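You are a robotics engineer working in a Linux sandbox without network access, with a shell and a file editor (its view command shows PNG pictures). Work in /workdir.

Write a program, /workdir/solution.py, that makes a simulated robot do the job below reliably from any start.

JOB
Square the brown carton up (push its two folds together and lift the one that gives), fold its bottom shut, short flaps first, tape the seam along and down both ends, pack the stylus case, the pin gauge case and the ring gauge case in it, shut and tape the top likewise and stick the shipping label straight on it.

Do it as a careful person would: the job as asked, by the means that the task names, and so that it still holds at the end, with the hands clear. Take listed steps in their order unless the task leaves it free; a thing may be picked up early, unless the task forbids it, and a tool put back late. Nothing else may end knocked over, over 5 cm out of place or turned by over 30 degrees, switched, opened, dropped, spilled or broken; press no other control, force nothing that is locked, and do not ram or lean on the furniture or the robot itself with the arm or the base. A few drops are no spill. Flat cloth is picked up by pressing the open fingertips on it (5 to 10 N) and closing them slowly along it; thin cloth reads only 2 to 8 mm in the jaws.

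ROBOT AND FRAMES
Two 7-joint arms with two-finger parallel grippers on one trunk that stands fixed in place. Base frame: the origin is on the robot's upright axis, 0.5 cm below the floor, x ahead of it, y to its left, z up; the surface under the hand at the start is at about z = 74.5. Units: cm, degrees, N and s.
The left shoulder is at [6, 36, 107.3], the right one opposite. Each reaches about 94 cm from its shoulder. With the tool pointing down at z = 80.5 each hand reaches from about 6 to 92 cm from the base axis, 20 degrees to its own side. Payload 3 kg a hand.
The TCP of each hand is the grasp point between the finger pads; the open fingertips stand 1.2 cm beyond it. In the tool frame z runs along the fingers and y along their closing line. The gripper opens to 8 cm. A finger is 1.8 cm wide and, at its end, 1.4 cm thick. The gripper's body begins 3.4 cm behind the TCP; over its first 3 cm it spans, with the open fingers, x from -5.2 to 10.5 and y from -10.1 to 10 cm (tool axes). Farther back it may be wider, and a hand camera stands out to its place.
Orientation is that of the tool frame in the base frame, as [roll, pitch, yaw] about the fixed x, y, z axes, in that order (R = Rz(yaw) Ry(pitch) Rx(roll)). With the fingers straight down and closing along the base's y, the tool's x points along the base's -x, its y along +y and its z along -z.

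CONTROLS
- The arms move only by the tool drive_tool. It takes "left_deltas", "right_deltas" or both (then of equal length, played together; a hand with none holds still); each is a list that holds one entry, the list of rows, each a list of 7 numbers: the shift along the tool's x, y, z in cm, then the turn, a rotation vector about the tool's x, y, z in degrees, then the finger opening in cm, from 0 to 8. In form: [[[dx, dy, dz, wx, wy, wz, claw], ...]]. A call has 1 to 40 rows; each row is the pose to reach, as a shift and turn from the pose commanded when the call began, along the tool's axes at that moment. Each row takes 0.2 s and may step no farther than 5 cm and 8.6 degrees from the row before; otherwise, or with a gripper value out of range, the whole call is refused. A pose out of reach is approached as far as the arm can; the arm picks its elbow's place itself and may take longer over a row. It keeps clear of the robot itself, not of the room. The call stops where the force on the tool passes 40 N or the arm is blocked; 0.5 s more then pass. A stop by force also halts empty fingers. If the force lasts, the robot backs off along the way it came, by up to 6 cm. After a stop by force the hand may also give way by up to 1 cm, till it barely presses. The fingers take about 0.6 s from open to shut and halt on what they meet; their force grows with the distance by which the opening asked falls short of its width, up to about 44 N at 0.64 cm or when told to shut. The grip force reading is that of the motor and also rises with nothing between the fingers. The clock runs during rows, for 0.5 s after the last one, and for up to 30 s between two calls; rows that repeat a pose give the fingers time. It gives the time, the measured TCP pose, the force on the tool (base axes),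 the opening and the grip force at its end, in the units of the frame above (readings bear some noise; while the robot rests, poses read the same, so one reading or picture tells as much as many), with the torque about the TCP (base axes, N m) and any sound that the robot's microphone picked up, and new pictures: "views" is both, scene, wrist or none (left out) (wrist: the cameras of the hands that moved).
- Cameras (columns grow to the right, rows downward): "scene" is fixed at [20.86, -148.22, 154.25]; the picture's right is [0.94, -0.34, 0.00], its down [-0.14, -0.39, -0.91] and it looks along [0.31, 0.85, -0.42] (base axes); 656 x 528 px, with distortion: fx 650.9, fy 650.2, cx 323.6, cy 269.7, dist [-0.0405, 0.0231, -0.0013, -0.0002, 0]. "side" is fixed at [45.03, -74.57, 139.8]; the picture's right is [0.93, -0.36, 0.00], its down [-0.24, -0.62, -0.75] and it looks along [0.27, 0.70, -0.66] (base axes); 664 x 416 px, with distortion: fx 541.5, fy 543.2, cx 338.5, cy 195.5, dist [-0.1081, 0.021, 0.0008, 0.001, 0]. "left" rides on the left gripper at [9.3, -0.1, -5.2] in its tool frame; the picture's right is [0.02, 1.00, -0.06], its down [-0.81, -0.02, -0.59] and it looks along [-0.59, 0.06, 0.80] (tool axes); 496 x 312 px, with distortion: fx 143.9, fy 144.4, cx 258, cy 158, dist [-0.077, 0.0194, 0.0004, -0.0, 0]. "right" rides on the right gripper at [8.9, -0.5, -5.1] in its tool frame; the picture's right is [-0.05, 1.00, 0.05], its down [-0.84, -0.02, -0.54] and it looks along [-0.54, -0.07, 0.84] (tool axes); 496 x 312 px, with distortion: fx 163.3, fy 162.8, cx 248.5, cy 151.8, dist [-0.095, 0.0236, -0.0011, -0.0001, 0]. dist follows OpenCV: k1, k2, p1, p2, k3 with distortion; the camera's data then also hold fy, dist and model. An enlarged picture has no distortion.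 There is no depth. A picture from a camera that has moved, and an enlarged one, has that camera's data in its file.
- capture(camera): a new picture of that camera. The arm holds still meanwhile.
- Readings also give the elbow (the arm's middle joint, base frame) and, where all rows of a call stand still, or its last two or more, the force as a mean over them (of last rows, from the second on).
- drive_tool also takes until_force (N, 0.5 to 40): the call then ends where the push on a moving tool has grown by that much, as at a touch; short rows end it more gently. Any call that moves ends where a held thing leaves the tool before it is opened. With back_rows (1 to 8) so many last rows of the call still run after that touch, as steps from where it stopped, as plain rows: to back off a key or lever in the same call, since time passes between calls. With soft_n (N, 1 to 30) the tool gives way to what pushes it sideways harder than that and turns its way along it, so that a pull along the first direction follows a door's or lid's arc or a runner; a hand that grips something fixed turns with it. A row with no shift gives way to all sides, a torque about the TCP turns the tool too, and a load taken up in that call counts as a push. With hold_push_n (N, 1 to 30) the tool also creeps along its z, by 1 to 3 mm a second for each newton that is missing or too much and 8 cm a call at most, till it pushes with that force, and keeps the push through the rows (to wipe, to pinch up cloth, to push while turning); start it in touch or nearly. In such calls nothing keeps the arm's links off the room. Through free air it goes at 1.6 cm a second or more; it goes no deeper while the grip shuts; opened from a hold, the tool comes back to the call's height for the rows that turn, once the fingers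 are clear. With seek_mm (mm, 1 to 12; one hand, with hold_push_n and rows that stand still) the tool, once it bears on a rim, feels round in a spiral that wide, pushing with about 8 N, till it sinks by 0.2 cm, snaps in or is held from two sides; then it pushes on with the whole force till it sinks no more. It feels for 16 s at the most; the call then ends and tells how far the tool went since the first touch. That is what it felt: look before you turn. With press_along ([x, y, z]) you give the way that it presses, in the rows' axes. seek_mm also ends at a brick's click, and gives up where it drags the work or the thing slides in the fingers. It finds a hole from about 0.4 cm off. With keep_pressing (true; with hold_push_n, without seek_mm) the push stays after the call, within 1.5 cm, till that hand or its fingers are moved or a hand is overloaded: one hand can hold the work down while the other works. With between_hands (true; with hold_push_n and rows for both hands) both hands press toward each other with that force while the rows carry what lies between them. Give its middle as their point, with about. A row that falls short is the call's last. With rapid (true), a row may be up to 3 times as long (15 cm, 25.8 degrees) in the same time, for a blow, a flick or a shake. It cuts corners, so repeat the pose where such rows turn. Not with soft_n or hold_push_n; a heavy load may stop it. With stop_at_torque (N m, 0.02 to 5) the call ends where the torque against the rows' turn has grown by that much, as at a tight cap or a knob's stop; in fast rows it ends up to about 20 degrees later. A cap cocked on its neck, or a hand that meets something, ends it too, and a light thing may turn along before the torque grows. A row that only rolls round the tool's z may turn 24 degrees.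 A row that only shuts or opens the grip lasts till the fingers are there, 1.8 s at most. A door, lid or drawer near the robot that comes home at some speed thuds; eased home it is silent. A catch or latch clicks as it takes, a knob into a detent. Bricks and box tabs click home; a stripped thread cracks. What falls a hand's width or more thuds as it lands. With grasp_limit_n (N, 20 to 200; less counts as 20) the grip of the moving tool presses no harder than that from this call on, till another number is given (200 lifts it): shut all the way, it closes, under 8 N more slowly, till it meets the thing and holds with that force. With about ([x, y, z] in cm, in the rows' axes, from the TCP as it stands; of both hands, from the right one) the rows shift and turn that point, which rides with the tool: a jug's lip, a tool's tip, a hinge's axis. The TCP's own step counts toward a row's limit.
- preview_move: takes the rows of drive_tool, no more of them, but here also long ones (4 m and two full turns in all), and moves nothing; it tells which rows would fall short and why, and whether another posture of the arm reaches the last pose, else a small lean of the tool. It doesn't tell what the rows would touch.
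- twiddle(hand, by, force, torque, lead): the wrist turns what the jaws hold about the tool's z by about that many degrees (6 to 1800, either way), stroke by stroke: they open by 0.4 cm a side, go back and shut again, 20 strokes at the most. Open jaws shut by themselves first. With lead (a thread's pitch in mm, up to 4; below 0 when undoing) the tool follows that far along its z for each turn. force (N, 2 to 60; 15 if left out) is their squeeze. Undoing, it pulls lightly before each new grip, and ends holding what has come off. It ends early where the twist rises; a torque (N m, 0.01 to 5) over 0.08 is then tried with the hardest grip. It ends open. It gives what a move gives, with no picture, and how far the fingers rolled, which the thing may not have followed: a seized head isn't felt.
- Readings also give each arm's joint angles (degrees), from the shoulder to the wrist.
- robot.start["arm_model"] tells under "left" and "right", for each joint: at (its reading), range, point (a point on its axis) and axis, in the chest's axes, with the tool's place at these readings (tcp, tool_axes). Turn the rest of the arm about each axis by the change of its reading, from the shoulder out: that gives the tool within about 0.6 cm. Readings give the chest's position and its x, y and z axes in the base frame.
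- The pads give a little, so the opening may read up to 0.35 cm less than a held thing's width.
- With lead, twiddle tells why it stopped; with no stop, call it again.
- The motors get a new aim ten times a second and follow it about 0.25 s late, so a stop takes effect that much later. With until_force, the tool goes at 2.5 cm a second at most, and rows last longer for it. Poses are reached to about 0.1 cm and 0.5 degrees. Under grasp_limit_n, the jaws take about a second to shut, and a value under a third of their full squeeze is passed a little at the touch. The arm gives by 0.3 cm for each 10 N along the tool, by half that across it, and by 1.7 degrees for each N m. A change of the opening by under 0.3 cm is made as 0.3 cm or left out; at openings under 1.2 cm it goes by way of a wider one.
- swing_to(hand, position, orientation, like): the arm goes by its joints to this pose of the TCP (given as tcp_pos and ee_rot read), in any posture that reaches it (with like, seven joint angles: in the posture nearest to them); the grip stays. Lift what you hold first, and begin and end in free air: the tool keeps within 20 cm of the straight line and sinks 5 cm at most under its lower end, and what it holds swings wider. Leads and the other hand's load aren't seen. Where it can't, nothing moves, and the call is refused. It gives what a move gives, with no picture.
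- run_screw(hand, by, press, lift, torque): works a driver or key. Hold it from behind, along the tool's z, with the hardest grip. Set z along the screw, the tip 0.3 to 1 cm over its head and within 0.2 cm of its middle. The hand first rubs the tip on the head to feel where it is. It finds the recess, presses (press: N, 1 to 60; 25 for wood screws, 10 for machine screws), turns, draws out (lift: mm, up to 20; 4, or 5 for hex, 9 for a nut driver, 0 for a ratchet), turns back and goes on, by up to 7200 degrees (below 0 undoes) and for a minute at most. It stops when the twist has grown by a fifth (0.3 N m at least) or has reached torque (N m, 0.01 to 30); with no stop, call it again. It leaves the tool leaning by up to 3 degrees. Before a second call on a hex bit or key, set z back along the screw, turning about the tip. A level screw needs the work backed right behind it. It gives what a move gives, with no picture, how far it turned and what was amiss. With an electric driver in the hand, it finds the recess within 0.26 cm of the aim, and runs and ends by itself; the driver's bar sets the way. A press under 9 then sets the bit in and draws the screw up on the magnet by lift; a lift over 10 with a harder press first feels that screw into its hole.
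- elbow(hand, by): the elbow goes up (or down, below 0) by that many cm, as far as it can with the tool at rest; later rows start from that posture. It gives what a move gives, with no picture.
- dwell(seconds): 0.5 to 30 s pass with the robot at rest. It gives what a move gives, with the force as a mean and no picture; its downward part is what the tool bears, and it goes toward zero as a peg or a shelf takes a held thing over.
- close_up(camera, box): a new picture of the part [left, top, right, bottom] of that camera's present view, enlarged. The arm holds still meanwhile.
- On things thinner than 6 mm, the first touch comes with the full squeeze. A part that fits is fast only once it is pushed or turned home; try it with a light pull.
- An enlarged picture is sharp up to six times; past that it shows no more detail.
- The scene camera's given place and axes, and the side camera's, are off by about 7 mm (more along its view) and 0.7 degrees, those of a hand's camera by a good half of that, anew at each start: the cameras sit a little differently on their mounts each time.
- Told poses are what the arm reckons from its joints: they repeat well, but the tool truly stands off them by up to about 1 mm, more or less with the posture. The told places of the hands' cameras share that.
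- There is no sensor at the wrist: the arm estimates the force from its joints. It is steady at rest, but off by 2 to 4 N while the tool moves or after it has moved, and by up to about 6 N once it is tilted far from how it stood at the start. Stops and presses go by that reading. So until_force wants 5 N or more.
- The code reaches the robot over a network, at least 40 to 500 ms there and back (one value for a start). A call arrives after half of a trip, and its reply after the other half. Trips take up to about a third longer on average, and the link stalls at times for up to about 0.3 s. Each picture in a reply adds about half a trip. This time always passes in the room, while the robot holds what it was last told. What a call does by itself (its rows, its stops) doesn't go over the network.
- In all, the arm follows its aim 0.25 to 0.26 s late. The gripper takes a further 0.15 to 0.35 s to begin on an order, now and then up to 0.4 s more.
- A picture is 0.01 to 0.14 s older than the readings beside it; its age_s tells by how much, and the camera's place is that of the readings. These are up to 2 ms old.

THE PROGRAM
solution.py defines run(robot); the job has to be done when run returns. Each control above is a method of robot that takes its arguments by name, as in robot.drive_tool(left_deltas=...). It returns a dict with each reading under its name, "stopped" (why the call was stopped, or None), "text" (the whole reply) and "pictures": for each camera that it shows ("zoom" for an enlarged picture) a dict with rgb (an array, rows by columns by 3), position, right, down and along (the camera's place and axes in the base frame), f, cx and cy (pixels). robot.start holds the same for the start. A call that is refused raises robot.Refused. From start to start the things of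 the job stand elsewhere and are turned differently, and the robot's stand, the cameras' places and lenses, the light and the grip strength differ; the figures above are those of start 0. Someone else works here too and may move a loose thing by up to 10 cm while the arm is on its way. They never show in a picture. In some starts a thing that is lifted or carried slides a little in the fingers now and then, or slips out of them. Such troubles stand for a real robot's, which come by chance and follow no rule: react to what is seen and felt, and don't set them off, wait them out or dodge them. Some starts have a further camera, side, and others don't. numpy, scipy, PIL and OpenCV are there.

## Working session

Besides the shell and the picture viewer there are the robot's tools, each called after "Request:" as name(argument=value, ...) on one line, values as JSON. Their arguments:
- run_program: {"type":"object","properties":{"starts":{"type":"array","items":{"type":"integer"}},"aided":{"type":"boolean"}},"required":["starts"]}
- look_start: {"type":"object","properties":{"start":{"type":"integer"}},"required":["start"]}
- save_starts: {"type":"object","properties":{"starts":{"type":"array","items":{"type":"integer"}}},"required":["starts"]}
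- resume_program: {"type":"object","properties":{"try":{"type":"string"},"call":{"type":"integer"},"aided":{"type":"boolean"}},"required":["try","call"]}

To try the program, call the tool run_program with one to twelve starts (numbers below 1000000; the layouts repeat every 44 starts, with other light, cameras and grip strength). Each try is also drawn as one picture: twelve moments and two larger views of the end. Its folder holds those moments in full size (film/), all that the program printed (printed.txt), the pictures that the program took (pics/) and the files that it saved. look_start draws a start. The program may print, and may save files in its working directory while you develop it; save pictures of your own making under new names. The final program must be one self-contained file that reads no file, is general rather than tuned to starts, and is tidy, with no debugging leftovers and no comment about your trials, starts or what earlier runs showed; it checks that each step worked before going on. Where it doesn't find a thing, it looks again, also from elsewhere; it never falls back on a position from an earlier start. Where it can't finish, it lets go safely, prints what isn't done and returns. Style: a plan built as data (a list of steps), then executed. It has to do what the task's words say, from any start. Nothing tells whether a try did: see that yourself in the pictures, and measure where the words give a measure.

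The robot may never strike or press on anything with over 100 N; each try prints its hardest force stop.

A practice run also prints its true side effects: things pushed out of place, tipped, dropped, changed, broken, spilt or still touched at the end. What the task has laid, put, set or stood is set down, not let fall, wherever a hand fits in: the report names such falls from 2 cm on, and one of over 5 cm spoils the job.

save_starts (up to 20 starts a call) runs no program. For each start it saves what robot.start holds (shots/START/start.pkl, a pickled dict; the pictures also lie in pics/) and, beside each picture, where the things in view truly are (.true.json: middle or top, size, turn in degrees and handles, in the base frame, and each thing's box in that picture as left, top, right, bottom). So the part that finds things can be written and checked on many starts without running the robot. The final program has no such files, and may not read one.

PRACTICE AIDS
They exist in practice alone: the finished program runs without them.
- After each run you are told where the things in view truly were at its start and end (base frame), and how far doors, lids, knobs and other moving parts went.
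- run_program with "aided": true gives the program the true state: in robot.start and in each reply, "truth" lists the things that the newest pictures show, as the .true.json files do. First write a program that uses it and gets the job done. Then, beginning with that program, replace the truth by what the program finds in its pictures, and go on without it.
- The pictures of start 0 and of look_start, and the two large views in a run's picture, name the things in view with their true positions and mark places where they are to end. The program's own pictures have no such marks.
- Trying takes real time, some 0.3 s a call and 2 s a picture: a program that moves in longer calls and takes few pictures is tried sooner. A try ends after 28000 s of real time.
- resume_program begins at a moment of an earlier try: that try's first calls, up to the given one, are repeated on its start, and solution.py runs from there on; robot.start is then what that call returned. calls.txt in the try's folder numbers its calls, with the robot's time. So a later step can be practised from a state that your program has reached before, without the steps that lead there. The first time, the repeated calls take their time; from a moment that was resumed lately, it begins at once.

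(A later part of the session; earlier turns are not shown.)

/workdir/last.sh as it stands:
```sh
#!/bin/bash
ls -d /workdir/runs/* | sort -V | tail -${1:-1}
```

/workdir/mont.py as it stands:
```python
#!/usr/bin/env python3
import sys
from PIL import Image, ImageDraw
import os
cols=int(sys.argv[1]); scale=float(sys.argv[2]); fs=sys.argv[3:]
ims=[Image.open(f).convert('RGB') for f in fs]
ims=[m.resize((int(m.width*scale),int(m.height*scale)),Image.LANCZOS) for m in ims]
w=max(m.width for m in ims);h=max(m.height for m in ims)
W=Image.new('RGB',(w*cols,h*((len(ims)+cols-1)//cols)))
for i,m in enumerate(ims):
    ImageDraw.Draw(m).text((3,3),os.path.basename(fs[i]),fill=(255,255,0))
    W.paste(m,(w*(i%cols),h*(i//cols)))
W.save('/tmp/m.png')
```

Request:
resume_program(try="015_start2", call=27, aided=true)

```text
start 2: the program ran to its end; ended at 66 s after 15 calls; force stops 0; side effects: the hand isn't clear of parcel; picture: runs/016_start2/film.png
truly, at the start (base frame, cm): brown carton middle [64.6, -13.0, 75.0], turned -87.0 degrees; stylus case middle [64.8, 15.0, 76.2], turned -15.0 degrees; brown carton inside top [60.2, -13.2, 82.4], turned -87.0 degrees; pin gauge case middle [62.2, 3.1, 76.4], turned -134.0 degrees; ring gauge case middle [76.2, 5.6, 76.5], turned -95.0 degrees; shipping label middle [86.7, 12.5, 82.4], turned -100.0 degrees; brown carton back bottom flap middle [56.6, -27.9, 75.9], turned to 0.0 degrees (shut 90.0, open 0.0); brown carton right bottom flap middle [57.2, -30.5, 75.3], turned to -0.0 degrees (shut 90.0, open 0.0); brown carton back wall middle [65.3, -27.4, 75.9], turned to 178.0 degrees (shut 90.0, open 0.0); brown carton right wall middle [65.5, -30.1, 75.3], turned to 2.0 degrees (shut 90.0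, open 0.0); brown carton front bottom flap middle [55.9, -13.5, 75.0], turned to 0.0 degrees (shut 90.0, open 0.0); brown carton left bottom flap middle [56.1, -10.8, 75.7], turned to 0.0 degrees (shut 90.0, open 0.0); brown carton back top flap middle [74.0, -27.0, 75.9], turned to 0.0 degrees (shut 90.0, open 0.0); brown carton right top flap middle [73.8, -29.6, 75.3], turned to -0.0 degrees (shut 90.0, open 0.0); brown carton left wall middle [64.5, -10.4, 75.7], turned to 2.0 degrees (shut 90.0, open 0.0); brown carton front top flap middle [73.3, -12.6, 75.0], turned to 0.0 degrees (shut 90.0, open 0.0)
truly, at the end (base frame, cm): stylus case middle [64.8, 15.0, 76.2], turned -15.0 degrees; brown carton inside top [49.8, -25.0, 82.4], turned -90.0 degrees; pin gauge case middle [62.2, 3.1, 76.4], turned -134.0 degrees; ring gauge case middle [76.2, 5.6, 76.5], turned -95.0 degrees; shipping label middle [86.7, 12.5, 82.4], turned -100.0 degrees; brown carton left wall middle [54.2, -19.0, 81.4], turned to 56.6 degrees (shut 90.0, open 0.0); brown carton right wall middle [54.2, -39.0, 81.2], turned to 56.6 degrees (shut 90.0, open 0.0); brown carton back wall middle [54.2, -33.0, 87.5], turned to 123.4 degrees (shut 90.0, open 0.0); brown carton left bottom flap middle [45.9, -19.0, 81.4], turned to -0.0 degrees (shut 90.0, open 0.0); brown carton left top flap middle [62.6, -19.0, 81.4], turned to -0.0 degrees (shut 90.0, open 0.0); brown carton right bottom flap middle [45.9, -39.0, 81.1], turned to -0.0 degrees (shut 90.0, open 0.0); brown carton right top flap middle [62.5, -39.0, 81.1], turned to -0.0 degrees (shut 90.0, open 0.0); brown carton back bottom flap middle [45.5, -33.0, 87.5], turned to 0.0 degrees (shut 90.0, open 0.0); brown carton back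 top flap middle [62.9, -33.0, 87.5], turned to 0.0 degrees (shut 90.0, open 0.0); brown carton front bottom flap middle [45.5, -25.0, 75.0], turned to 0.0 degrees (shut 90.0, open 0.0); brown carton front top flap middle [62.9, -25.1, 75.0], turned to 0.0 degrees (shut 90.0, open 0.0)
truly, parts that move: brown carton back bottom flap turns from 90 (shut) to 0 (open) degrees: 0 at the start, 0 to 0 on the way, 0 at the end; brown carton right bottom flap turns from 90 (shut) to 0 (open) degrees: -0 at the start, -0 to -0 on the way, -0 at the end; brown carton back wall turns from 90 (shut) to 0 (open) degrees: 178 at the start, 45 to 178 on the way, 123.4 at the end; brown carton right wall turns from 90 (shut) to 0 (open) degrees: 2 at the start, 2 to 135 on the way, 56.6 at the end; brown carton front bottom flap turns from 90 (shut) to 0 (open) degrees: 0 at the start, 0 to 0 on the way, 0 at the end; brown carton left bottom flap turns from 90 (shut) to 0 (open) degrees: 0 at the start, 0 to 0 on the way, -0 at the end; brown carton back top flap turns from 90 (shut) to 0 (open) degrees: 0 at the start, 0 to 0 on the way, 0 at the end; brown carton right top flap turns from 90 (shut) to 0 (open) degrees: -0 at the start, -0 to -0 on the way, -0 at the end
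```

```bash
cd /workdir; R=$(./last.sh); cat $R/log.txt | cut -c1-230 | sed 's/[a-z][bt]=-\?0.[0-9] //g'; ./mont.py 4 .5 $R/pics/*zoom*.png
```

```text
#2 t=46.0 r:[ 54.09 -23.63  87.16] e=0.12,0.1 F=[0.4 1.9 3. ] g=3.93 
    bw=45.0 lw=135.0 rw=135.0 [[54.1, -25.6, 75.0], -90.0, 0]
#3 t=49.1 r:[ 54.11 -33.17  90.84] e=0.24,0.3 F=[0.1 2.9 4.2] g=3.96 
    bw=85.6 lw=94.4 rw=94.4 [[54.1, -25.8, 75.0], -90.0, 0]
#4 t=51.7 l:[ 54.2  -13.35  77.72] e=0.12,0.5 F=[-1.3  0.7  0.6] g=4.0 
#5 t=52.6 r:[ 54.06 -33.15  91.19] e=0.17,0.2 F=[-0.3  0.6 -0.6] g=3.96 
[-1.4  0.9  0.6] [-0.8  0.7  0.1]
    bw=86.7 lw=93.3 rw=93.3 [[54.1, -25.7, 75.0], -90.0, 0]
#7 t=55.5 r:[ 54.1  -35.75  91.17] e=0.15,0.3 F=[-1.   2.4  3.5] g=3.96 
[-1.4  0.8  0.4] [-0.6  1.8  3. ]
    bw=97.1 lw=82.9 rw=82.9 [[54.2, -25.7, 75.0], -90.0, 0]
#9 t=58.6 r:[ 54.17 -38.46  90.8 ] e=0.20,0.2 F=[ 1.1 -0.9  5.2] g=3.96 
[-1.6  0.9  0.7] [ 0.9 -0.9  5.2]
    bw=107.2 lw=72.8 rw=72.8 [[54.2, -25.7, 75.0], -90.0, 0]
#11 t=61.5 r:[ 54.09 -40.83  89.7 ] e=0.14,0.4 F=[0.9 0.9 0.7] g=3.96 
[-1.3  0.3  0.6] [ 0.5  1.  -0.5]
    bw=119.2 lw=60.8 rw=60.8 [[54.2, -25.1, 75.0], -90.0, 0]
#13 t=64.4 r:[ 54.09 -42.86  88.29] e=0.13,0.3 F=[ 1.4  1.3 -0.2] g=3.96 
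[-1.2  0.6  0.5] [ 1.5  1.4 -0.7]
    bw=123.4 lw=56.6 rw=56.6 [[54.2, -25.0, 75.0], -90.0, 0]
    bw=123.4 lw=56.6 rw=56.6 [[54.2, -25.0, 75.0], -90.0, 0]
```

```bash
cd /workdir && cat dev/lib0.py && cat ex.sh last.sh mont.py && ls . dev
```

```text
import numpy as np, cv2, pickle, time
from scipy.spatial.transform import Rotation as Rot
np.set_printoptions(precision=2, suppress=True, linewidth=200)
Z = np.array([0., 0., 1.])
def unit(v):
    v = np.asarray(v, float); return v / np.linalg.norm(v)
def rot(axis, deg): return Rot.from_rotvec(unit(axis) * np.radians(deg)).as_matrix()
def hd(deg): return np.array([np.cos(np.radians(deg)), np.sin(np.radians(deg)), 0.])
def pose(p, R):
    T = np.eye(4); T[:3, :3] = R; T[:3, 3] = p; return T
def axes(z, x):
    z = unit(z); x = np.asarray(x, float); x = unit(x - z * (x @ z))
    return np.column_stack([x, np.cross(z, x), z])
def down(yaw): return axes(-Z, -hd(yaw))
def shifted(T, d): return pose(T[:3, 3] + np.asarray(d, float), T[:3, :3])
def turned(T, c, axis, deg):
    R = rot(axis, deg); return pose(c + R @ (T[:3, 3] - c), R @ T[:3, :3])
def gap(A, B):
    return np.linalg.norm(A[:3, 3] - B[:3, 3]), np.degrees(Rot.from_matrix(A[:3, :3].T @ B[:3, :3]).magnitude())
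def blend(A, B, s):
    w = Rot.from_matrix(A[:3, :3].T @ B[:3, :3]).as_rotvec()
    return pose(A[:3, 3] + s * (B[:3, 3] - A[:3, 3]), A[:3, :3] @ Rot.from_rotvec(s * w).as_matrix())

QUIET = [0]
def log(*a):
    if QUIET[0] and str(a[0]).startswith('#'): return
    with open('log.txt', 'a') as f: print(*a, file=f)
class Rig:
    def __init__(s, robot):
        s.robot = robot; s.r = robot.start; s.n = 0
        s.aim = {h: s.at(h) for h in ('left', 'right')}
        s.claw = {h: (0. if s.r[h + '_gripper_force'] > 10 else min(8., max(0, s.r[h + '_finger_gap']))) for h in s.aim}
        s.truth = {}; s.note(robot.start)
    def note(s, r):
        s.fresh = {t['name']: t for t in r.get('truth') or []}
        s.truth.update(s.fresh)
    def at(s, h):
        return pose(s.r[h + '_tcp_pos'], Rot.from_euler('xyz', s.r[h + '_ee_rot'], degrees=True).as_matrix())
    def force(s, h): return np.array(s.r[h + '_contact_force'])
    def call(s, name, **kw):
        r = getattr(s.robot, name)(**kw); s.n += 1
        if 'left_tcp_pos' in r: s.r = r
        if r.get('truth'): s.note(r)
        return r
    def extra(s, r):
        skip = ('stops so far', 't:', 'left_', 'right_', 'chest')
        return ' | '.join(l for l in r['text'].split('\n') if l and not l.startswith(skip) and 'joints allow' not in l)
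    def play(s, paths, **kw):
        """paths: hand -> list of (pose, claw)"""
        n = max(len(p) for p in paths.values()); i = 0
        paths = {h: list(p) + [p[-1]] * (n - len(p)) for h, p in paths.items()}
        while i < n:
            j = min(n, i + 40)
            for h, p in paths.items():
                for k in range(i, j):
                    if gap(s.aim[h], p[k][0])[1] > 165: j = k; break
            args = {}
            for h, p in paths.items():
                inv = np.linalg.inv(s.aim[h]); rows = []
                for T, c in p[i:j]:
                    D = inv @ T
                    rows.append([float(v) for v in (*D[:3, 3], *Rot.from_matrix(D[:3, :3]).as_rotvec(degrees=True), c)])
                args[h + '_deltas'] = [rows]
            r = s.call('drive_tool', **args, **kw)
            msg = f"#{s.n} t={r['t']}"
            for h, p in paths.items():
                s.aim[h], s.claw[h] = p[j - 1]
                e = gap(s.aim[h], s.at(h))
                msg += f" {h[0]}:{s.at(h)[:3,3]} e={e[0]:.2f},{e[1]:.1f} F={s.force(h)} g={r[h+'_finger_gap']}"
                if r['stopped'] or e[0] > 1.5 or e[1] > 6 or kw.get('hold_push_n') or kw.get('soft_n'): s.aim[h] = s.at(h)
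            log(msg, s.extra(r).replace("the force on the tool changed by as much as was asked; the commanded pose now lies on the row's line, as far along as the tool got", "TOUCH")[:160])
            if r['stopped'] and 'as was asked' not in r['stopped']:
                s.snap('scene'); raise RuntimeError(r['stopped'])
            if r['stopped']: return r
            i = j
        return r
    def line(s, h, Ts, claw=None, v=4., w=8.):
        out = []; A = s.aim[h]; c = s.claw[h] if claw is None else claw
        for B in (Ts if isinstance(Ts, list) else [Ts]):
            d, a = gap(A, B); n = max(1, int(np.ceil(max(d / v, a / w))))
            out += [(blend(A, B, (k + 1) / n), c) for k in range(n)]; A = B
        return out
    def go(s, h, Ts, claw=None, v=4., w=8., **kw):
        return s.play({h: s.line(h, Ts, claw, v, w)}, **kw)
    def both(s, L, R, claw=None, v=4., w=8., **kw):
        return s.play({'left': s.line('left', L, claw, v, w), 'right': s.line('right', R, claw, v, w)}, **kw)
    def grip(s, h, c, **kw):
        return s.play({h: [(s.aim[h], c)] * 3}, **kw)
    def swing(s, h, T, like=None):
        kw = {} if like is None else {'like': [float(x) for x in like]}
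        r = s.call('swing_to', hand=h, position=[float(x) for x in T[:3, 3]], orientation=[float(x) for x in Rot.from_matrix(T[:3, :3]).as_euler('xyz', degrees=True)], **kw)
        s.aim[h] = s.at(h); log(f'#{s.n} swing', h, gap(T, s.aim[h]), s.q(h), s.extra(r)); return r
    def q(s, h): return np.array(s.r[h + '_joint angles'])
    def snap(s, cam):
        r = s.call('capture', camera=cam); return r['pictures'][cam]
    def zoom(s, cam, box):
        return s.call('close_up', camera=cam, box=[int(b) for b in box])['pictures']['zoom']
    def zoom_at(s, cam, pic, p, radius):
        c = project(pic, p); d = (np.asarray(p) - pic['position']) @ pic['along']; r = pic['f'] * radius / d
        H, W = pic['rgb'].shape[:2]; ry = min(r, H / 2); rx = ry * W / H
        cx = np.clip(c[0], rx, W - rx); cy = np.clip(c[1], ry, H - ry)
        return s.zoom(cam, [cx - rx, cy - ry, cx + rx, cy + ry])
    def angles(s):
        log('   ', ' '.join(f"{''.join(w[0] for w in n[13:].split()[:2])}={t['now']:.1f}" for n, t in sorted(s.fresh.items()) if 'now' in t),
              [s.fresh['brown carton'][k] for k in ('centre', 'yaw', 'tilt')] if 'brown carton' in s.fresh else '')
def project(pic, P):
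    d = np.asarray(P, float) - pic['position']
    z = d @ pic['along']; x = d @ pic['right'] / z; y = d @ pic['down'] / z
    if pic.get('dist') is not None:
        k1, k2, p1, p2, k3 = pic['dist']; r2 = x * x + y * y; g = 1 + r2 * (k1 + r2 * (k2 + r2 * k3))
        x, y = x * g + 2 * p1 * x * y + p2 * (r2 + 2 * x * x), y * g + p1 * (r2 + 2 * y * y) + 2 * p2 * x * y
    return np.stack([pic['f'] * x + pic['cx'], pic.get('fy', pic['f']) * y + pic['cy']], -1)
def campose(target, d, dist, x):
    d = unit(d); R = axes(d, x) @ rot([0, 1, 0], 34)
    return pose(np.asarray(target) - d * dist - R @ np.array([9, 0, -5.1]), R)
#!/bin/bash
# usage: ex.sh name  (reads experiment from stdin)
cat > /workdir/dev/$1.py; cat /workdir/dev/lib0.py /workdir/dev/$1.py > /workdir/solution.py; python3 -m py_compile /workdir/solution.py; date
#!/bin/bash
ls -d /workdir/runs/* | sort -V | tail -${1:-1}
#!/usr/bin/env python3
import sys
from PIL import Image, ImageDraw
import os
cols=int(sys.argv[1]); scale=float(sys.argv[2]); fs=sys.argv[3:]
ims=[Image.open(f).convert('RGB') for f in fs]
ims=[m.resize((int(m.width*scale),int(m.height*scale)),Image.LANCZOS) for m in ims]
w=max(m.width for m in ims);h=max(m.height for m in ims)
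W=Image.new('RGB',(w*cols,h*((len(ims)+cols-1)//cols)))
for i,m in enumerate(ims):
    ImageDraw.Draw(m).text((3,3),os.path.basename(fs[i]),fill=(255,255,0))
    W.paste(m,(w*(i%cols),h*(i//cols)))
W.save('/tmp/m.png')
.:
__pycache__
dev
ex.sh
last.sh
mont.py
pics
runs
shots
solution.py
start0

dev:
e1.py
e2.py
e3.py
e4.py
lib0.py
u.py
```

```bash
cd /workdir && cat dev/u.py && cat dev/e4.py && tail -60 solution.py; ls tries* runs* 2>/dev/null | head -50
```

```text
import json, numpy as np, cv2, glob, pickle
from PIL import Image
from lib0 import *
def load(f):
    p=json.load(open(f.replace('.png','.json')))
    for k in ('position','right','down','along','dist'):
        if k in p: p[k]=np.array(p[k],float)
    p['rgb']=np.array(Image.open(f).convert('RGB')); return p
def rays(pic,uv):
    uv=np.asarray(uv,float).reshape(-1,1,2)
    K=np.array([[pic['f'],0,pic['cx']],[0,pic.get('fy',pic['f']),pic['cy']],[0,0,1]])
    xy=cv2.undistortPoints(uv,K,pic.get('dist')).reshape(-1,2)
    return xy[:,:1]*pic['right']+xy[:,1:]*pic['down']+pic['along']
def onz(pic,uv,z):
    d=rays(pic,uv); return pic['position']+d*((z-pic['position'][2])/d[:,2])[:,None]
def tri(obs):
    A=np.zeros((3,3));b=np.zeros(3)
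    for pic,uv in obs:
        d=unit(rays(pic,uv)[0]);M=np.eye(3)-np.outer(d,d);A+=M;b+=M@pic['position']
    return np.linalg.solve(A,b)
def ortho(pic,o,u,v,w,h,res,grid=True):
    a,b=np.meshgrid(np.arange(w[0],w[1],1/res),np.arange(h[1],h[0],-1/res))
    uv=project(pic,o+a[...,None]*u+b[...,None]*v).astype(np.float32)
    im=cv2.remap(pic['rgb'],uv[...,0],uv[...,1],cv2.INTER_CUBIC)
    if grid:
      for x in range(int(w[0]),int(w[1])+1):
        for y in range(int(h[0]),int(h[1])+1):
            cv2.circle(im,(int((x-w[0])*res),int((h[1]-y)*res)),2 if x%5==0 and y%5==0 else 1,(255,255,0),-1)
        cv2.putText(im,str(x),(int((x-w[0])*res)-6,12),0,.35,(0,255,0))
      for y in range(int(h[0]),int(h[1])+1): cv2.putText(im,str(y),(0,int((h[1]-y)*res)+3),0,.35,(0,255,0))
    return im
def truth(i):
    T={}
    for f in glob.glob(f'/workdir/shots/{i}/pics/*.true.json'):
        for k,v in json.load(open(f)).items():
            if isinstance(v,list):
                for x in v: T[x['name']]=x
    return T
def run(robot):
    g = Rig(robot)
    L = 19.7; W = 14.4
    pic = g.snap('scene')
    c = np.array([54.2, -25.0, 74.85]); e = hd(-90); b = np.cross(e, Z)
    A = c - e * L / 2; B = A + (L + W) * e; Hn = A + L * e + .4 * Z
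    def d(a): return e * np.cos(np.radians(a)) + Z * np.sin(np.radians(a))
    def PL(x, h, lean):
        R = axes(d(lean - 90), Z); return pose(A + x * e + h * Z - R @ [.75, 0, 1.05], R)
    def PR(p, lean, gp):
        R = axes(d(-90 - lean), b); return pose(p - R @ np.array([0, gp / 2 * np.sign(R[:, 1] @ e), 1.2]), R), gp
    def see(): g.zoom_at('scene', pic, c + 5 * Z, 22); g.angles()
    g.aim = {'left': PL(.1, 1.3, 45), 'right': PR(Hn + (W - .3) * d(64), 25, 4)[0]}
    def V(t, pre): return PR(Hn + W * d(t) - pre * Z, np.interp(t, [64, 85], [25, 9]), 4)
    g.aim['right'] = V(135, .5)[0]; g.aim['left'] = g.at('left')
    g.play({'right': [V(t, .5) for t in (131, 131, 131, 131)]}); g.angles()
    g.play({'right': [V(t, .5) for t in range(130, 89, -5)] + [V(90, .5)] * 3}); g.angles()
    g.go('left', PL(-.4, 3, 60))
    for t in (90, 80, 70, 60, 50):
        g.go('right', V(t, -.05)[0], v=.7); g.call('dwell', seconds=.6); log(g.force('left'), g.force('right')); g.angles()
    see()
    def line(s, h, Ts, claw=None, v=4., w=8.):
        out = []; A = s.aim[h]; c = s.claw[h] if claw is None else claw
        for B in (Ts if isinstance(Ts, list) else [Ts]):
            d, a = gap(A, B); n = max(1, int(np.ceil(max(d / v, a / w))))
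            out += [(blend(A, B, (k + 1) / n), c) for k in range(n)]; A = B
        return out
    def go(s, h, Ts, claw=None, v=4., w=8., **kw):
        return s.play({h: s.line(h, Ts, claw, v, w)}, **kw)
    def both(s, L, R, claw=None, v=4., w=8., **kw):
        return s.play({'left': s.line('left', L, claw, v, w), 'right': s.line('right', R, claw, v, w)}, **kw)
    def grip(s, h, c, **kw):
        return s.play({h: [(s.aim[h], c)] * 3}, **kw)
    def swing(s, h, T, like=None):
        kw = {} if like is None else {'like': [float(x) for x in like]}
        r = s.call('swing_to', hand=h, position=[float(x) for x in T[:3, 3]], orientation=[float(x) for x in Rot.from_matrix(T[:3, :3]).as_euler('xyz', degrees=True)], **kw)
        s.aim[h] = s.at(h); log(f'#{s.n} swing', h, gap(T, s.aim[h]), s.q(h), s.extra(r)); return r
    def q(s, h): return np.array(s.r[h + '_joint angles'])
    def snap(s, cam):
        r = s.call('capture', camera=cam); return r['pictures'][cam]
    def zoom(s, cam, box):
        return s.call('close_up', camera=cam, box=[int(b) for b in box])['pictures']['zoom']
    def zoom_at(s, cam, pic, p, radius):
        c = project(pic, p); d = (np.asarray(p) - pic['position']) @ pic['along']; r = pic['f'] * radius / d
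        H, W = pic['rgb'].shape[:2]; ry = min(r, H / 2); rx = ry * W / H
        cx = np.clip(c[0], rx, W - rx); cy = np.clip(c[1], ry, H - ry)
        return s.zoom(cam, [cx - rx, cy - ry, cx + rx, cy + ry])
    def angles(s):
        log('   ', ' '.join(f"{''.join(w[0] for w in n[13:].split()[:2])}={t['now']:.1f}" for n, t in sorted(s.fresh.items()) if 'now' in t),
              [s.fresh['brown carton'][k] for k in ('centre', 'yaw', 'tilt')] if 'brown carton' in s.fresh else '')
def project(pic, P):
    d = np.asarray(P, float) - pic['position']
    z = d @ pic['along']; x = d @ pic['right'] / z; y = d @ pic['down'] / z
    if pic.get('dist') is not None:
        k1, k2, p1, p2, k3 = pic['dist']; r2 = x * x + y * y; g = 1 + r2 * (k1 + r2 * (k2 + r2 * k3))
        x, y = x * g + 2 * p1 * x * y + p2 * (r2 + 2 * x * x), y * g + p1 * (r2 + 2 * y * y) + 2 * p2 * x * y
    return np.stack([pic['f'] * x + pic['cx'], pic.get('fy', pic['f']) * y + pic['cy']], -1)
def campose(target, d, dist, x):
    d = unit(d); R = axes(d, x) @ rot([0, 1, 0], 34)
    return pose(np.asarray(target) - d * dist - R @ np.array([9, 0, -5.1]), R)
def run(robot):
    g = Rig(robot)
    L = 19.7; W = 14.4
    pic = g.snap('scene')
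    c = np.array([54.2, -25.0, 74.85]); e = hd(-90); b = np.cross(e, Z)
    A = c - e * L / 2; B = A + (L + W) * e; Hn = A + L * e + .4 * Z
    def d(a): return e * np.cos(np.radians(a)) + Z * np.sin(np.radians(a))
    def PL(x, h, lean):
        R = axes(d(lean - 90), Z); return pose(A + x * e + h * Z - R @ [.75, 0, 1.05], R)
    def PR(p, lean, gp):
        R = axes(d(-90 - lean), b); return pose(p - R @ np.array([0, gp / 2 * np.sign(R[:, 1] @ e), 1.2]), R), gp
    def see(): g.zoom_at('scene', pic, c + 5 * Z, 22); g.angles()
    g.aim = {'left': PL(.1, 1.3, 45), 'right': PR(Hn + (W - .3) * d(64), 25, 4)[0]}
    def V(t, pre): return PR(Hn + W * d(t) - pre * Z, np.interp(t, [64, 85], [25, 9]), 4)
    g.aim['right'] = V(135, .5)[0]; g.aim['left'] = g.at('left')
    g.play({'right': [V(t, .5) for t in (131, 131, 131, 131)]}); g.angles()
    g.play({'right': [V(t, .5) for t in range(130, 89, -5)] + [V(90, .5)] * 3}); g.angles()
    g.go('left', PL(-.4, 3, 60))
    for t in (90, 80, 70, 60, 50):
        g.go('right', V(t, -.05)[0], v=.7); g.call('dwell', seconds=.6); log(g.force('left'), g.force('right')); g.angles()
    see()
runs:
003_start1
004_start1
005_start2
006_start2
007_start2
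008_start2
009_start2
010_start2
011_start2
012_start2
013_start2
014_start2
015_start2
016_start2
```

View /workdir/start0/pics/000_side.png

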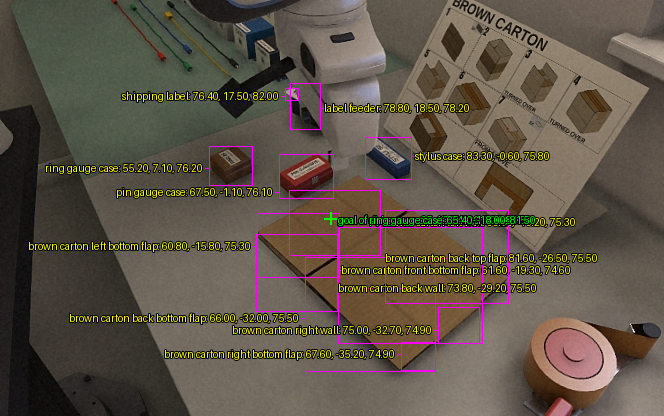

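```bash
cd /workdir && cat dev/e2.py dev/e3.py; ls runs/016_start2 runs/016_start2/pics; cat runs/016_start2/calls.txt | cut -c1-150 | tail -15; cat runs/016_start2/log.txt | tail; ls runs/00[34]*/pics; cat shots/2/pics/*scene.true.json | head -c 3500
```

```text
def run(robot):
    g = Rig(robot)
    t = g.truth['brown carton']
    c = np.array(t['centre']); e = hd(t['yaw']); z0 = t['foot_top_z'][0]; c[2] = z0
    L = t['size'][0]; W = g.truth['brown carton inside']['size'][1] + 1.2
    m = c + e * W / 2
    g.go('right', pose(m + 3.5 * Z, down(3)))
    g.go('right', pose(m + 1 * Z, down(3)), v=.2, until_force=8)
    g.go('right', turned(shifted(g.aim['right'], [-8, -4, -.1]), m + [-8, -4, 0], Z, -3), v=1, views='scene'); g.angles()
    g.go('right', shifted(g.aim['right'], 8 * Z))
    t = g.truth['brown carton']
    c = np.array(t['centre']); e = hd(t['yaw']); c[2] = z0
    A = c - e * L / 2; Hn = c + e * L / 2
    RL = axes(-Z + e * np.tan(np.radians(18)), -e); RR = axes(-Z, e)
    g.both(pose(A - 2.5 * e + 8 * Z, RL), pose(Hn + (W + 2.5) * e + 8 * Z, RR))
    g.both(pose(A - 2.5 * e + 2.5 * Z, RL), pose(Hn + (W + 2.5) * e + 2.5 * Z, RR))
    for h in ('left', 'right'):
        g.go(h, shifted(g.aim[h], -3 * Z), v=.2, until_force=6)
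        g.go(h, shifted(g.aim[h], .15 * Z))
    g.go('left', shifted(g.aim['left'], 1.2 * e), v=.3)
    g.go('right', shifted(g.aim['right'], -4 * e), v=.2, until_force=6, views='scene'); g.angles()
    T0 = g.aim['right']; r = W
    pic = g.r['pictures']['scene']
    for th0 in range(0, 75, 15):
        g.go('right', [shifted(T0, (r - .2) * (e * np.cos(x) + Z * np.sin(x)) - r * e) for x in np.radians(np.arange(th0 + 3, th0 + 16, 3))])
        g.zoom_at('scene', pic, Hn + 5 * Z, 20); g.angles()
    g.go('right', shifted(g.aim['right'], 14 * e), v=1)
    g.zoom_at('scene', pic, Hn + 5 * Z, 20); g.angles()
def run(robot):
    g = Rig(robot)
    L = 19.7; W = 14.4
    pic = g.snap('scene')
    T = pose([58, -23.5, 77.3], down(0))
    g.go('right', shifted(T, Z)); g.go('right', shifted(T, -.4 * Z), v=.3)
    g.go('right', shifted(T, -.4 * Z + [-5, -9, 0]), v=1); g.angles()
    g.go('right', shifted(g.aim['right'], 8 * Z))
    t = g.truth['brown carton']; c = np.array(t['centre']); c[2] = 74.85; e = hd(t['yaw']); b = np.cross(e, Z)
    A = c - e * L / 2; B = A + (L + W) * e; Hn = A + L * e + .4 * Z
    def d(a): return e * np.cos(np.radians(a)) + Z * np.sin(np.radians(a))
    def PL(x, h, lean):
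        R = axes(d(lean - 90), Z); return pose(A + x * e + h * Z - R @ [.75, 0, 1.05], R)
    def PR(p, lean, gp):
        R = axes(d(-90 - lean), b); return pose(p - R @ np.array([0, gp / 2 * np.sign(R[:, 1] @ e), 1.2]), R), gp
    def see(): g.zoom_at('scene', pic, c + 4 * e + 5 * Z, 22); g.angles()
    g.claw = {'left': 4, 'right': 8}
    p0 = B + .95 * Z
    g.both(PL(-1.5, 6, 45), PR(p0 + 1.5 * e + 4 * Z, 10, 8)[0])
    g.both(PL(-1.5, 1.3, 45), PR(p0 + 1.5 * e, 10, 8)[0], v=1)
    g.both(PL(.6, 1.3, 45), PR(p0 - .2 * e, 10, 8)[0], v=.4)
    g.go('right', shifted(g.aim['right'], 2 * Z - .1 * e), v=.4)
    for k in range(8):
        g.angles()
        if g.truth['brown carton left wall']['now'] > 4: break
        g.both(shifted(g.aim['left'], .15 * e), shifted(g.aim['right'], -.15 * e), v=.2)
    else: return
    ths = np.arange(12, 66, 4)
    g.play({'left': [(PL(np.interp(t, [12, 64], [.8, .1]), 1.3, 45), 4) for t in ths], 'right': [PR(Hn + (W - .3) * d(t), np.interp(t, [12, 64], [10, 25]), np.interp(t, [12, 64], [8, 4])) for t in ths]}); see()
    def V(t, pre):
        lean = np.interp(t, [64, 100, 145], [28, 28, 18]); a = 4 * np.sin(np.radians(lean)) / np.sin(np.radians(t))
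        C = Hn + W * d(t) + .4 / np.sin(np.radians(t / 2)) * d(t / 2)
        return PR(C - (a + pre) * d(t), lean, 4)
    g.go('right', [shifted(g.aim['right'], 1.0 * e), V(70, -.5)[0]], v=.5); g.angles()
    ths = np.arange(70, 96, 5)
    g.play({'left': [(PL(np.interp(t, [70, 95], [0, -.6]), np.interp(t, [70, 95], [1.3, 3]), np.interp(t, [70, 95], [45, 68])), 4) for t in ths], 'right': [V(t, np.interp(t, [70, 95], [-.5, .2])) for t in ths]}); see()
    g.go('left', shifted(g.aim['left'], -14 * e + 6 * Z)); g.angles()
    for top in (110, 130, 145):
        g.play({'right': [V(t, .2) for t in range(95, top + 1, 5)]}); see()
        g.play({'right': [V(t, 0) for t in range(top, 94, -5)]}); g.angles()
        g.play({'right': [V(t, -.3) for t in range(95, 59, -5)]}); see()
        if top < 145: g.play({'right': [V(t, .2) for t in range(60, 96, 5)]}); g.angles()
runs/016_start2:
calls.txt
film
film.png
log.txt
pics
printed.txt
solution.py

runs/016_start2/pics:
037_scene.json
037_scene.png
054_zoom.json
054_zoom.png
28 44.2 s capture
29 46.0 s drive_tool
30 49.1 s drive_tool
31 51.7 s drive_tool
32 52.6 s drive_tool
33 54.0 s dwell
34 55.5 s drive_tool
35 56.9 s dwell
36 58.6 s drive_tool
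37 59.9 s dwell
38 61.5 s drive_tool
39 62.9 s dwell
40 64.4 s drive_tool
41 65.8 s dwell
42 66.0 s close_up
#9 t=58.6 r:[ 54.17 -38.46  90.8 ] e=0.20,0.2 F=[ 1.1 -0.9  5.2] g=3.96 
[-1.6  0.9  0.7] [ 0.9 -0.9  5.2]
    bb=-0.0 bt=-0.0 bw=107.2 ft=0.0 lb=-0.0 lt=-0.0 lw=72.8 rb=-0.0 rt=-0.0 rw=72.8 [[54.2, -25.7, 75.0], -90.0, 0]
#11 t=61.5 r:[ 54.09 -40.83  89.7 ] e=0.14,0.4 F=[0.9 0.9 0.7] g=3.96 
[-1.3  0.3  0.6] [ 0.5  1.  -0.5]
    bb=0.0 bt=0.0 bw=119.2 ft=0.0 lb=-0.0 lt=-0.0 lw=60.8 rb=-0.0 rt=-0.0 rw=60.8 [[54.2, -25.1, 75.0], -90.0, 0]
#13 t=64.4 r:[ 54.09 -42.86  88.29] e=0.13,0.3 F=[ 1.4  1.3 -0.2] g=3.96 
[-1.2  0.6  0.5] [ 1.5  1.4 -0.7]
    bb=0.0 bt=0.0 bw=123.4 fb=0.0 lb=-0.0 lt=-0.0 lw=56.6 rb=-0.0 rt=-0.0 rw=56.6 [[54.2, -25.0, 75.0], -90.0, 0]
    bb=0.0 bt=0.0 bw=123.4 fb=0.0 lb=-0.0 lt=-0.0 lw=56.6 rb=-0.0 rt=-0.0 rw=56.6 [[54.2, -25.0, 75.0], -90.0, 0]
runs/003_start1/pics:
000_left.json
000_left.png
000_right.json
000_right.png
000_scene.json
000_scene.png
000_side.json
000_side.png
001_zoom.json
001_zoom.png
002_zoom.json
002_zoom.png
003_zoom.json
003_zoom.png
004_zoom.json
004_zoom.png
005_zoom.json
005_zoom.png
006_zoom.json
006_zoom.png
007_zoom.json
007_zoom.png

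runs/004_start1/pics:
000_left.json
000_left.png
000_right.json
000_right.png
000_scene.json
000_scene.png
000_side.json
000_side.png
002_right.json
002_right.png
003_zoom.json
003_zoom.png
005_right.json
005_right.png
006_zoom.json
006_zoom.png
009_right.json
009_right.png
010_zoom.json
010_zoom.png
012_right.json
012_right.png
013_zoom.json
013_zoom.png
015_zoom.json
015_zoom.png
019_right.json
019_right.png
020_zoom.json
020_zoom.png
021_zoom.json
021_zoom.png
{"time_s": 0.0, "things": [{"name": "brown carton", "centre": [64.6, -13.0, 75.0], "size": [19.7, 10.1, 0.4], "yaw": -87.0, "tilt": 0, "foot_top_z": [74.8, 75.2], "box": [304, 351, 355, 364]}, {"name": "stylus case", "centre": [64.8, 15.0, 76.2], "size": [11.5, 3.4, 2.7], "yaw": -15.0, "tilt": 0, "foot_top_z": [74.8, 77.6], "box": [233, 369, 295, 414]}, {"name": "brown carton inside", "top": [60.2, -13.2, 82.4], "size": [18.5, 13.2], "yaw": -87.0}, {"name": "pin gauge case", "centre": [62.2, 3.1, 76.4], "size": [8.9, 4.7, 3.1], "yaw": -134.0, "tilt": 0, "foot_top_z": [74.8, 78.0], "box": [290, 349, 347, 382]}, {"name": "ring gauge case", "centre": [76.2, 5.6, 76.5], "size": [5.7, 5.7, 3.4], "yaw": -95.0, "tilt": 0, "foot_top_z": [74.8, 78.2], "box": [221, 336, 266, 370]}, {"name": "shipping label", "centre": [86.7, 12.5, 82.4], "size": [7.6, 11.4, 0.0], "yaw": -100.0, "tilt": 0, "foot_top_z": [82.3, 82.4], "box": [133, 309, 208, 337]}, {"name": "brown carton back bottom flap", "centre": [56.6, -27.9, 75.9], "handles": [[54.0, -31.2, 75.9]], "moves": "turns", "axis": [0.05, -1.0, 0.0], "pivot": [60.3, -27.7, 75.9], "now": 0.0, "shut_open": [90.0, 0.0], "box": [389, 300, 457, 337]}, {"name": "brown carton right bottom flap", "centre": [57.2, -30.5, 75.3], "handles": [[54.2, -28.3, 75.2]], "moves": "turns", "axis":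 [-0.05, 1.0, -0.03], "pivot": [60.8, -30.3, 75.3], "now": -0.0, "shut_open": [90.0, 0.0]}, {"name": "brown carton back wall", "centre": [65.3, -27.4, 75.9], "moves": "turns", "axis": [-1.0, -0.05, 0.0], "pivot": [65.9, -37.2, 75.7], "now": 178.0, "shut_open": [90.0, 0.0], "box": [341, 292, 426, 331]}, {"name": "brown carton right wall", "centre": [65.5, -30.1, 75.3], "moves": "turns", "axis": [-1.0, -0.05, 0.0], "pivot": [65.1, -22.8, 75.2], "now": 2.0, "shut_open": [90.0, 0.0]}, {"name": "brown carton front bottom flap", "centre": [55.9, -13.5, 75.0], "handles": [[52.9, -10.4, 75.0]], "moves": "turns", "axis": [-0.05, 1.0, 0.0], "pivot": [59.6, -13.3, 75.0], "now": 0.0, "shut_open": [90.0, 0.0], "box": [355, 332, 432, 371]}, {"name": "brown carton left bottom flap", "centre": [56.1, -10.8, 75.7], "handles": [[53.4, -13.3, 75.7]], "moves": "turns", "axis": [0.05, -1.0, 0.03], "pivot": [59.8, -10.6, 75.7], "now": 0.0, "shut_open": [90.0, 0.0], "box": [352, 330, 421, 369]}, {"name": "brown carton back top flap", "centre": [74.0, -27.0, 75.9], "handles": [[76.9, -26.8, 75.9]], "moves": "turns", "axis": [-0.05, 1.0, 0.0], "pivot": [70.4, -27.2, 75.9], "now": 0.0, "shut_open": [90.0, 0.0], "box": [311, 288, 381, 321]}, {"name": "brown carton right top flap", "centre": [73.8, -29.6, 75.3], "handles": [[76.6, -29.5, 75.3]], "moves": "turns", "axis": [0.05, -1.0, 0.03], "pivot": [70.1, -29.8, 75.3], "now": -0.0, "shut_open": [90.0, 0.0]}, {"name": "brown carton left wall", "centre": [64.5, -10.4, 75.7], "moves": "turns", "axis": [-1.0, -0.05, 0.0], "pivot": [64.8, -17.6, 75.7], "now": 2.0, "shut_open": [90.0, 0.0], "box": [305, 321, 386, 361]}, {"name": "brown carton front top flap", "centre": [73.3, -12.6, 75.0], "handles": [[76.1, -12.4, 75.0]], "moves": "turns", "axis": [0.05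, -1.0, 0.0], "pivot": [69.6, -12.7, 75.0], "now": 0.0, "shut_open": [90.0, 0.0], "box": [271, 342, 305, 351]}]}
```

```bash
cd /workdir && P=runs/004_start1/pics; ./mont.py 2 0.7 $P/003_zoom.png $P/006_zoom.png $P/010_zoom.png $P/013_zoom.png $P/015_zoom.png $P/020_zoom.png; python3 -c "
from PIL import Image; print(Image.open('/tmp/m.png').size)"; sed -n '/^def run/,$p' runs/004_start1/solution.py; cat runs/004_start1/calls.txt
```

```text
(694, 654)
def run(robot):
    g = Rig(robot)
    t = g.truth['red tape gun']; print(t)
    c = np.array(t['centre']); u = hd(t['yaw']); v = np.cross(Z, u)
    def look(target, d, dist, x, rad):
        d = unit(d); Rc = axes(d, x)
        R = Rc @ rot([0, 1, 0], 34)
        p = target - d * dist - R @ np.array([9, 0, -5.1])
        g.go('right', pose(p, R))
        pic = g.snap('right')
        for tt, rr in rad: g.zoom_at('right', pic, tt, rr)
    head = c + 11 * u
    look(c, -Z, 24, v, [(c, 11)])
    look(head, -Z, 20, v, [(head, 5)])
    look(head, -Z - 0.6 * v, 22, v, [(head, 5)])
    look(head, -Z - 1.2 * v, 26, v, [(head, 5), (c, 10)])
    g.go('right', pose(c + 25 * Z, down(20)))
    look(head, -Z + 1.2 * v + 0.3*u, 26, -v - 0.5*u, [(head, 5), (c, 10)])
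    print(g.truth['red tape gun'])
    print(g.r['text'])
    print(g.truth.keys())
1 2.3 s drive_tool
2 2.6 s capture
3 3.1 s close_up
4 4.7 s drive_tool
5 5.0 s capture
6 5.4 s close_up
7 7.5 s drive_tool
8 7.8 s capture
9 8.3 s close_up
10 10.0 s drive_tool
11 10.2 s capture
12 10.7 s close_up
13 11.1 s close_up
14 14.1 s drive_tool
15 16.3 s drive_tool
16 16.6 s capture
17 17.0 s close_up
18 17.5 s close_up
```

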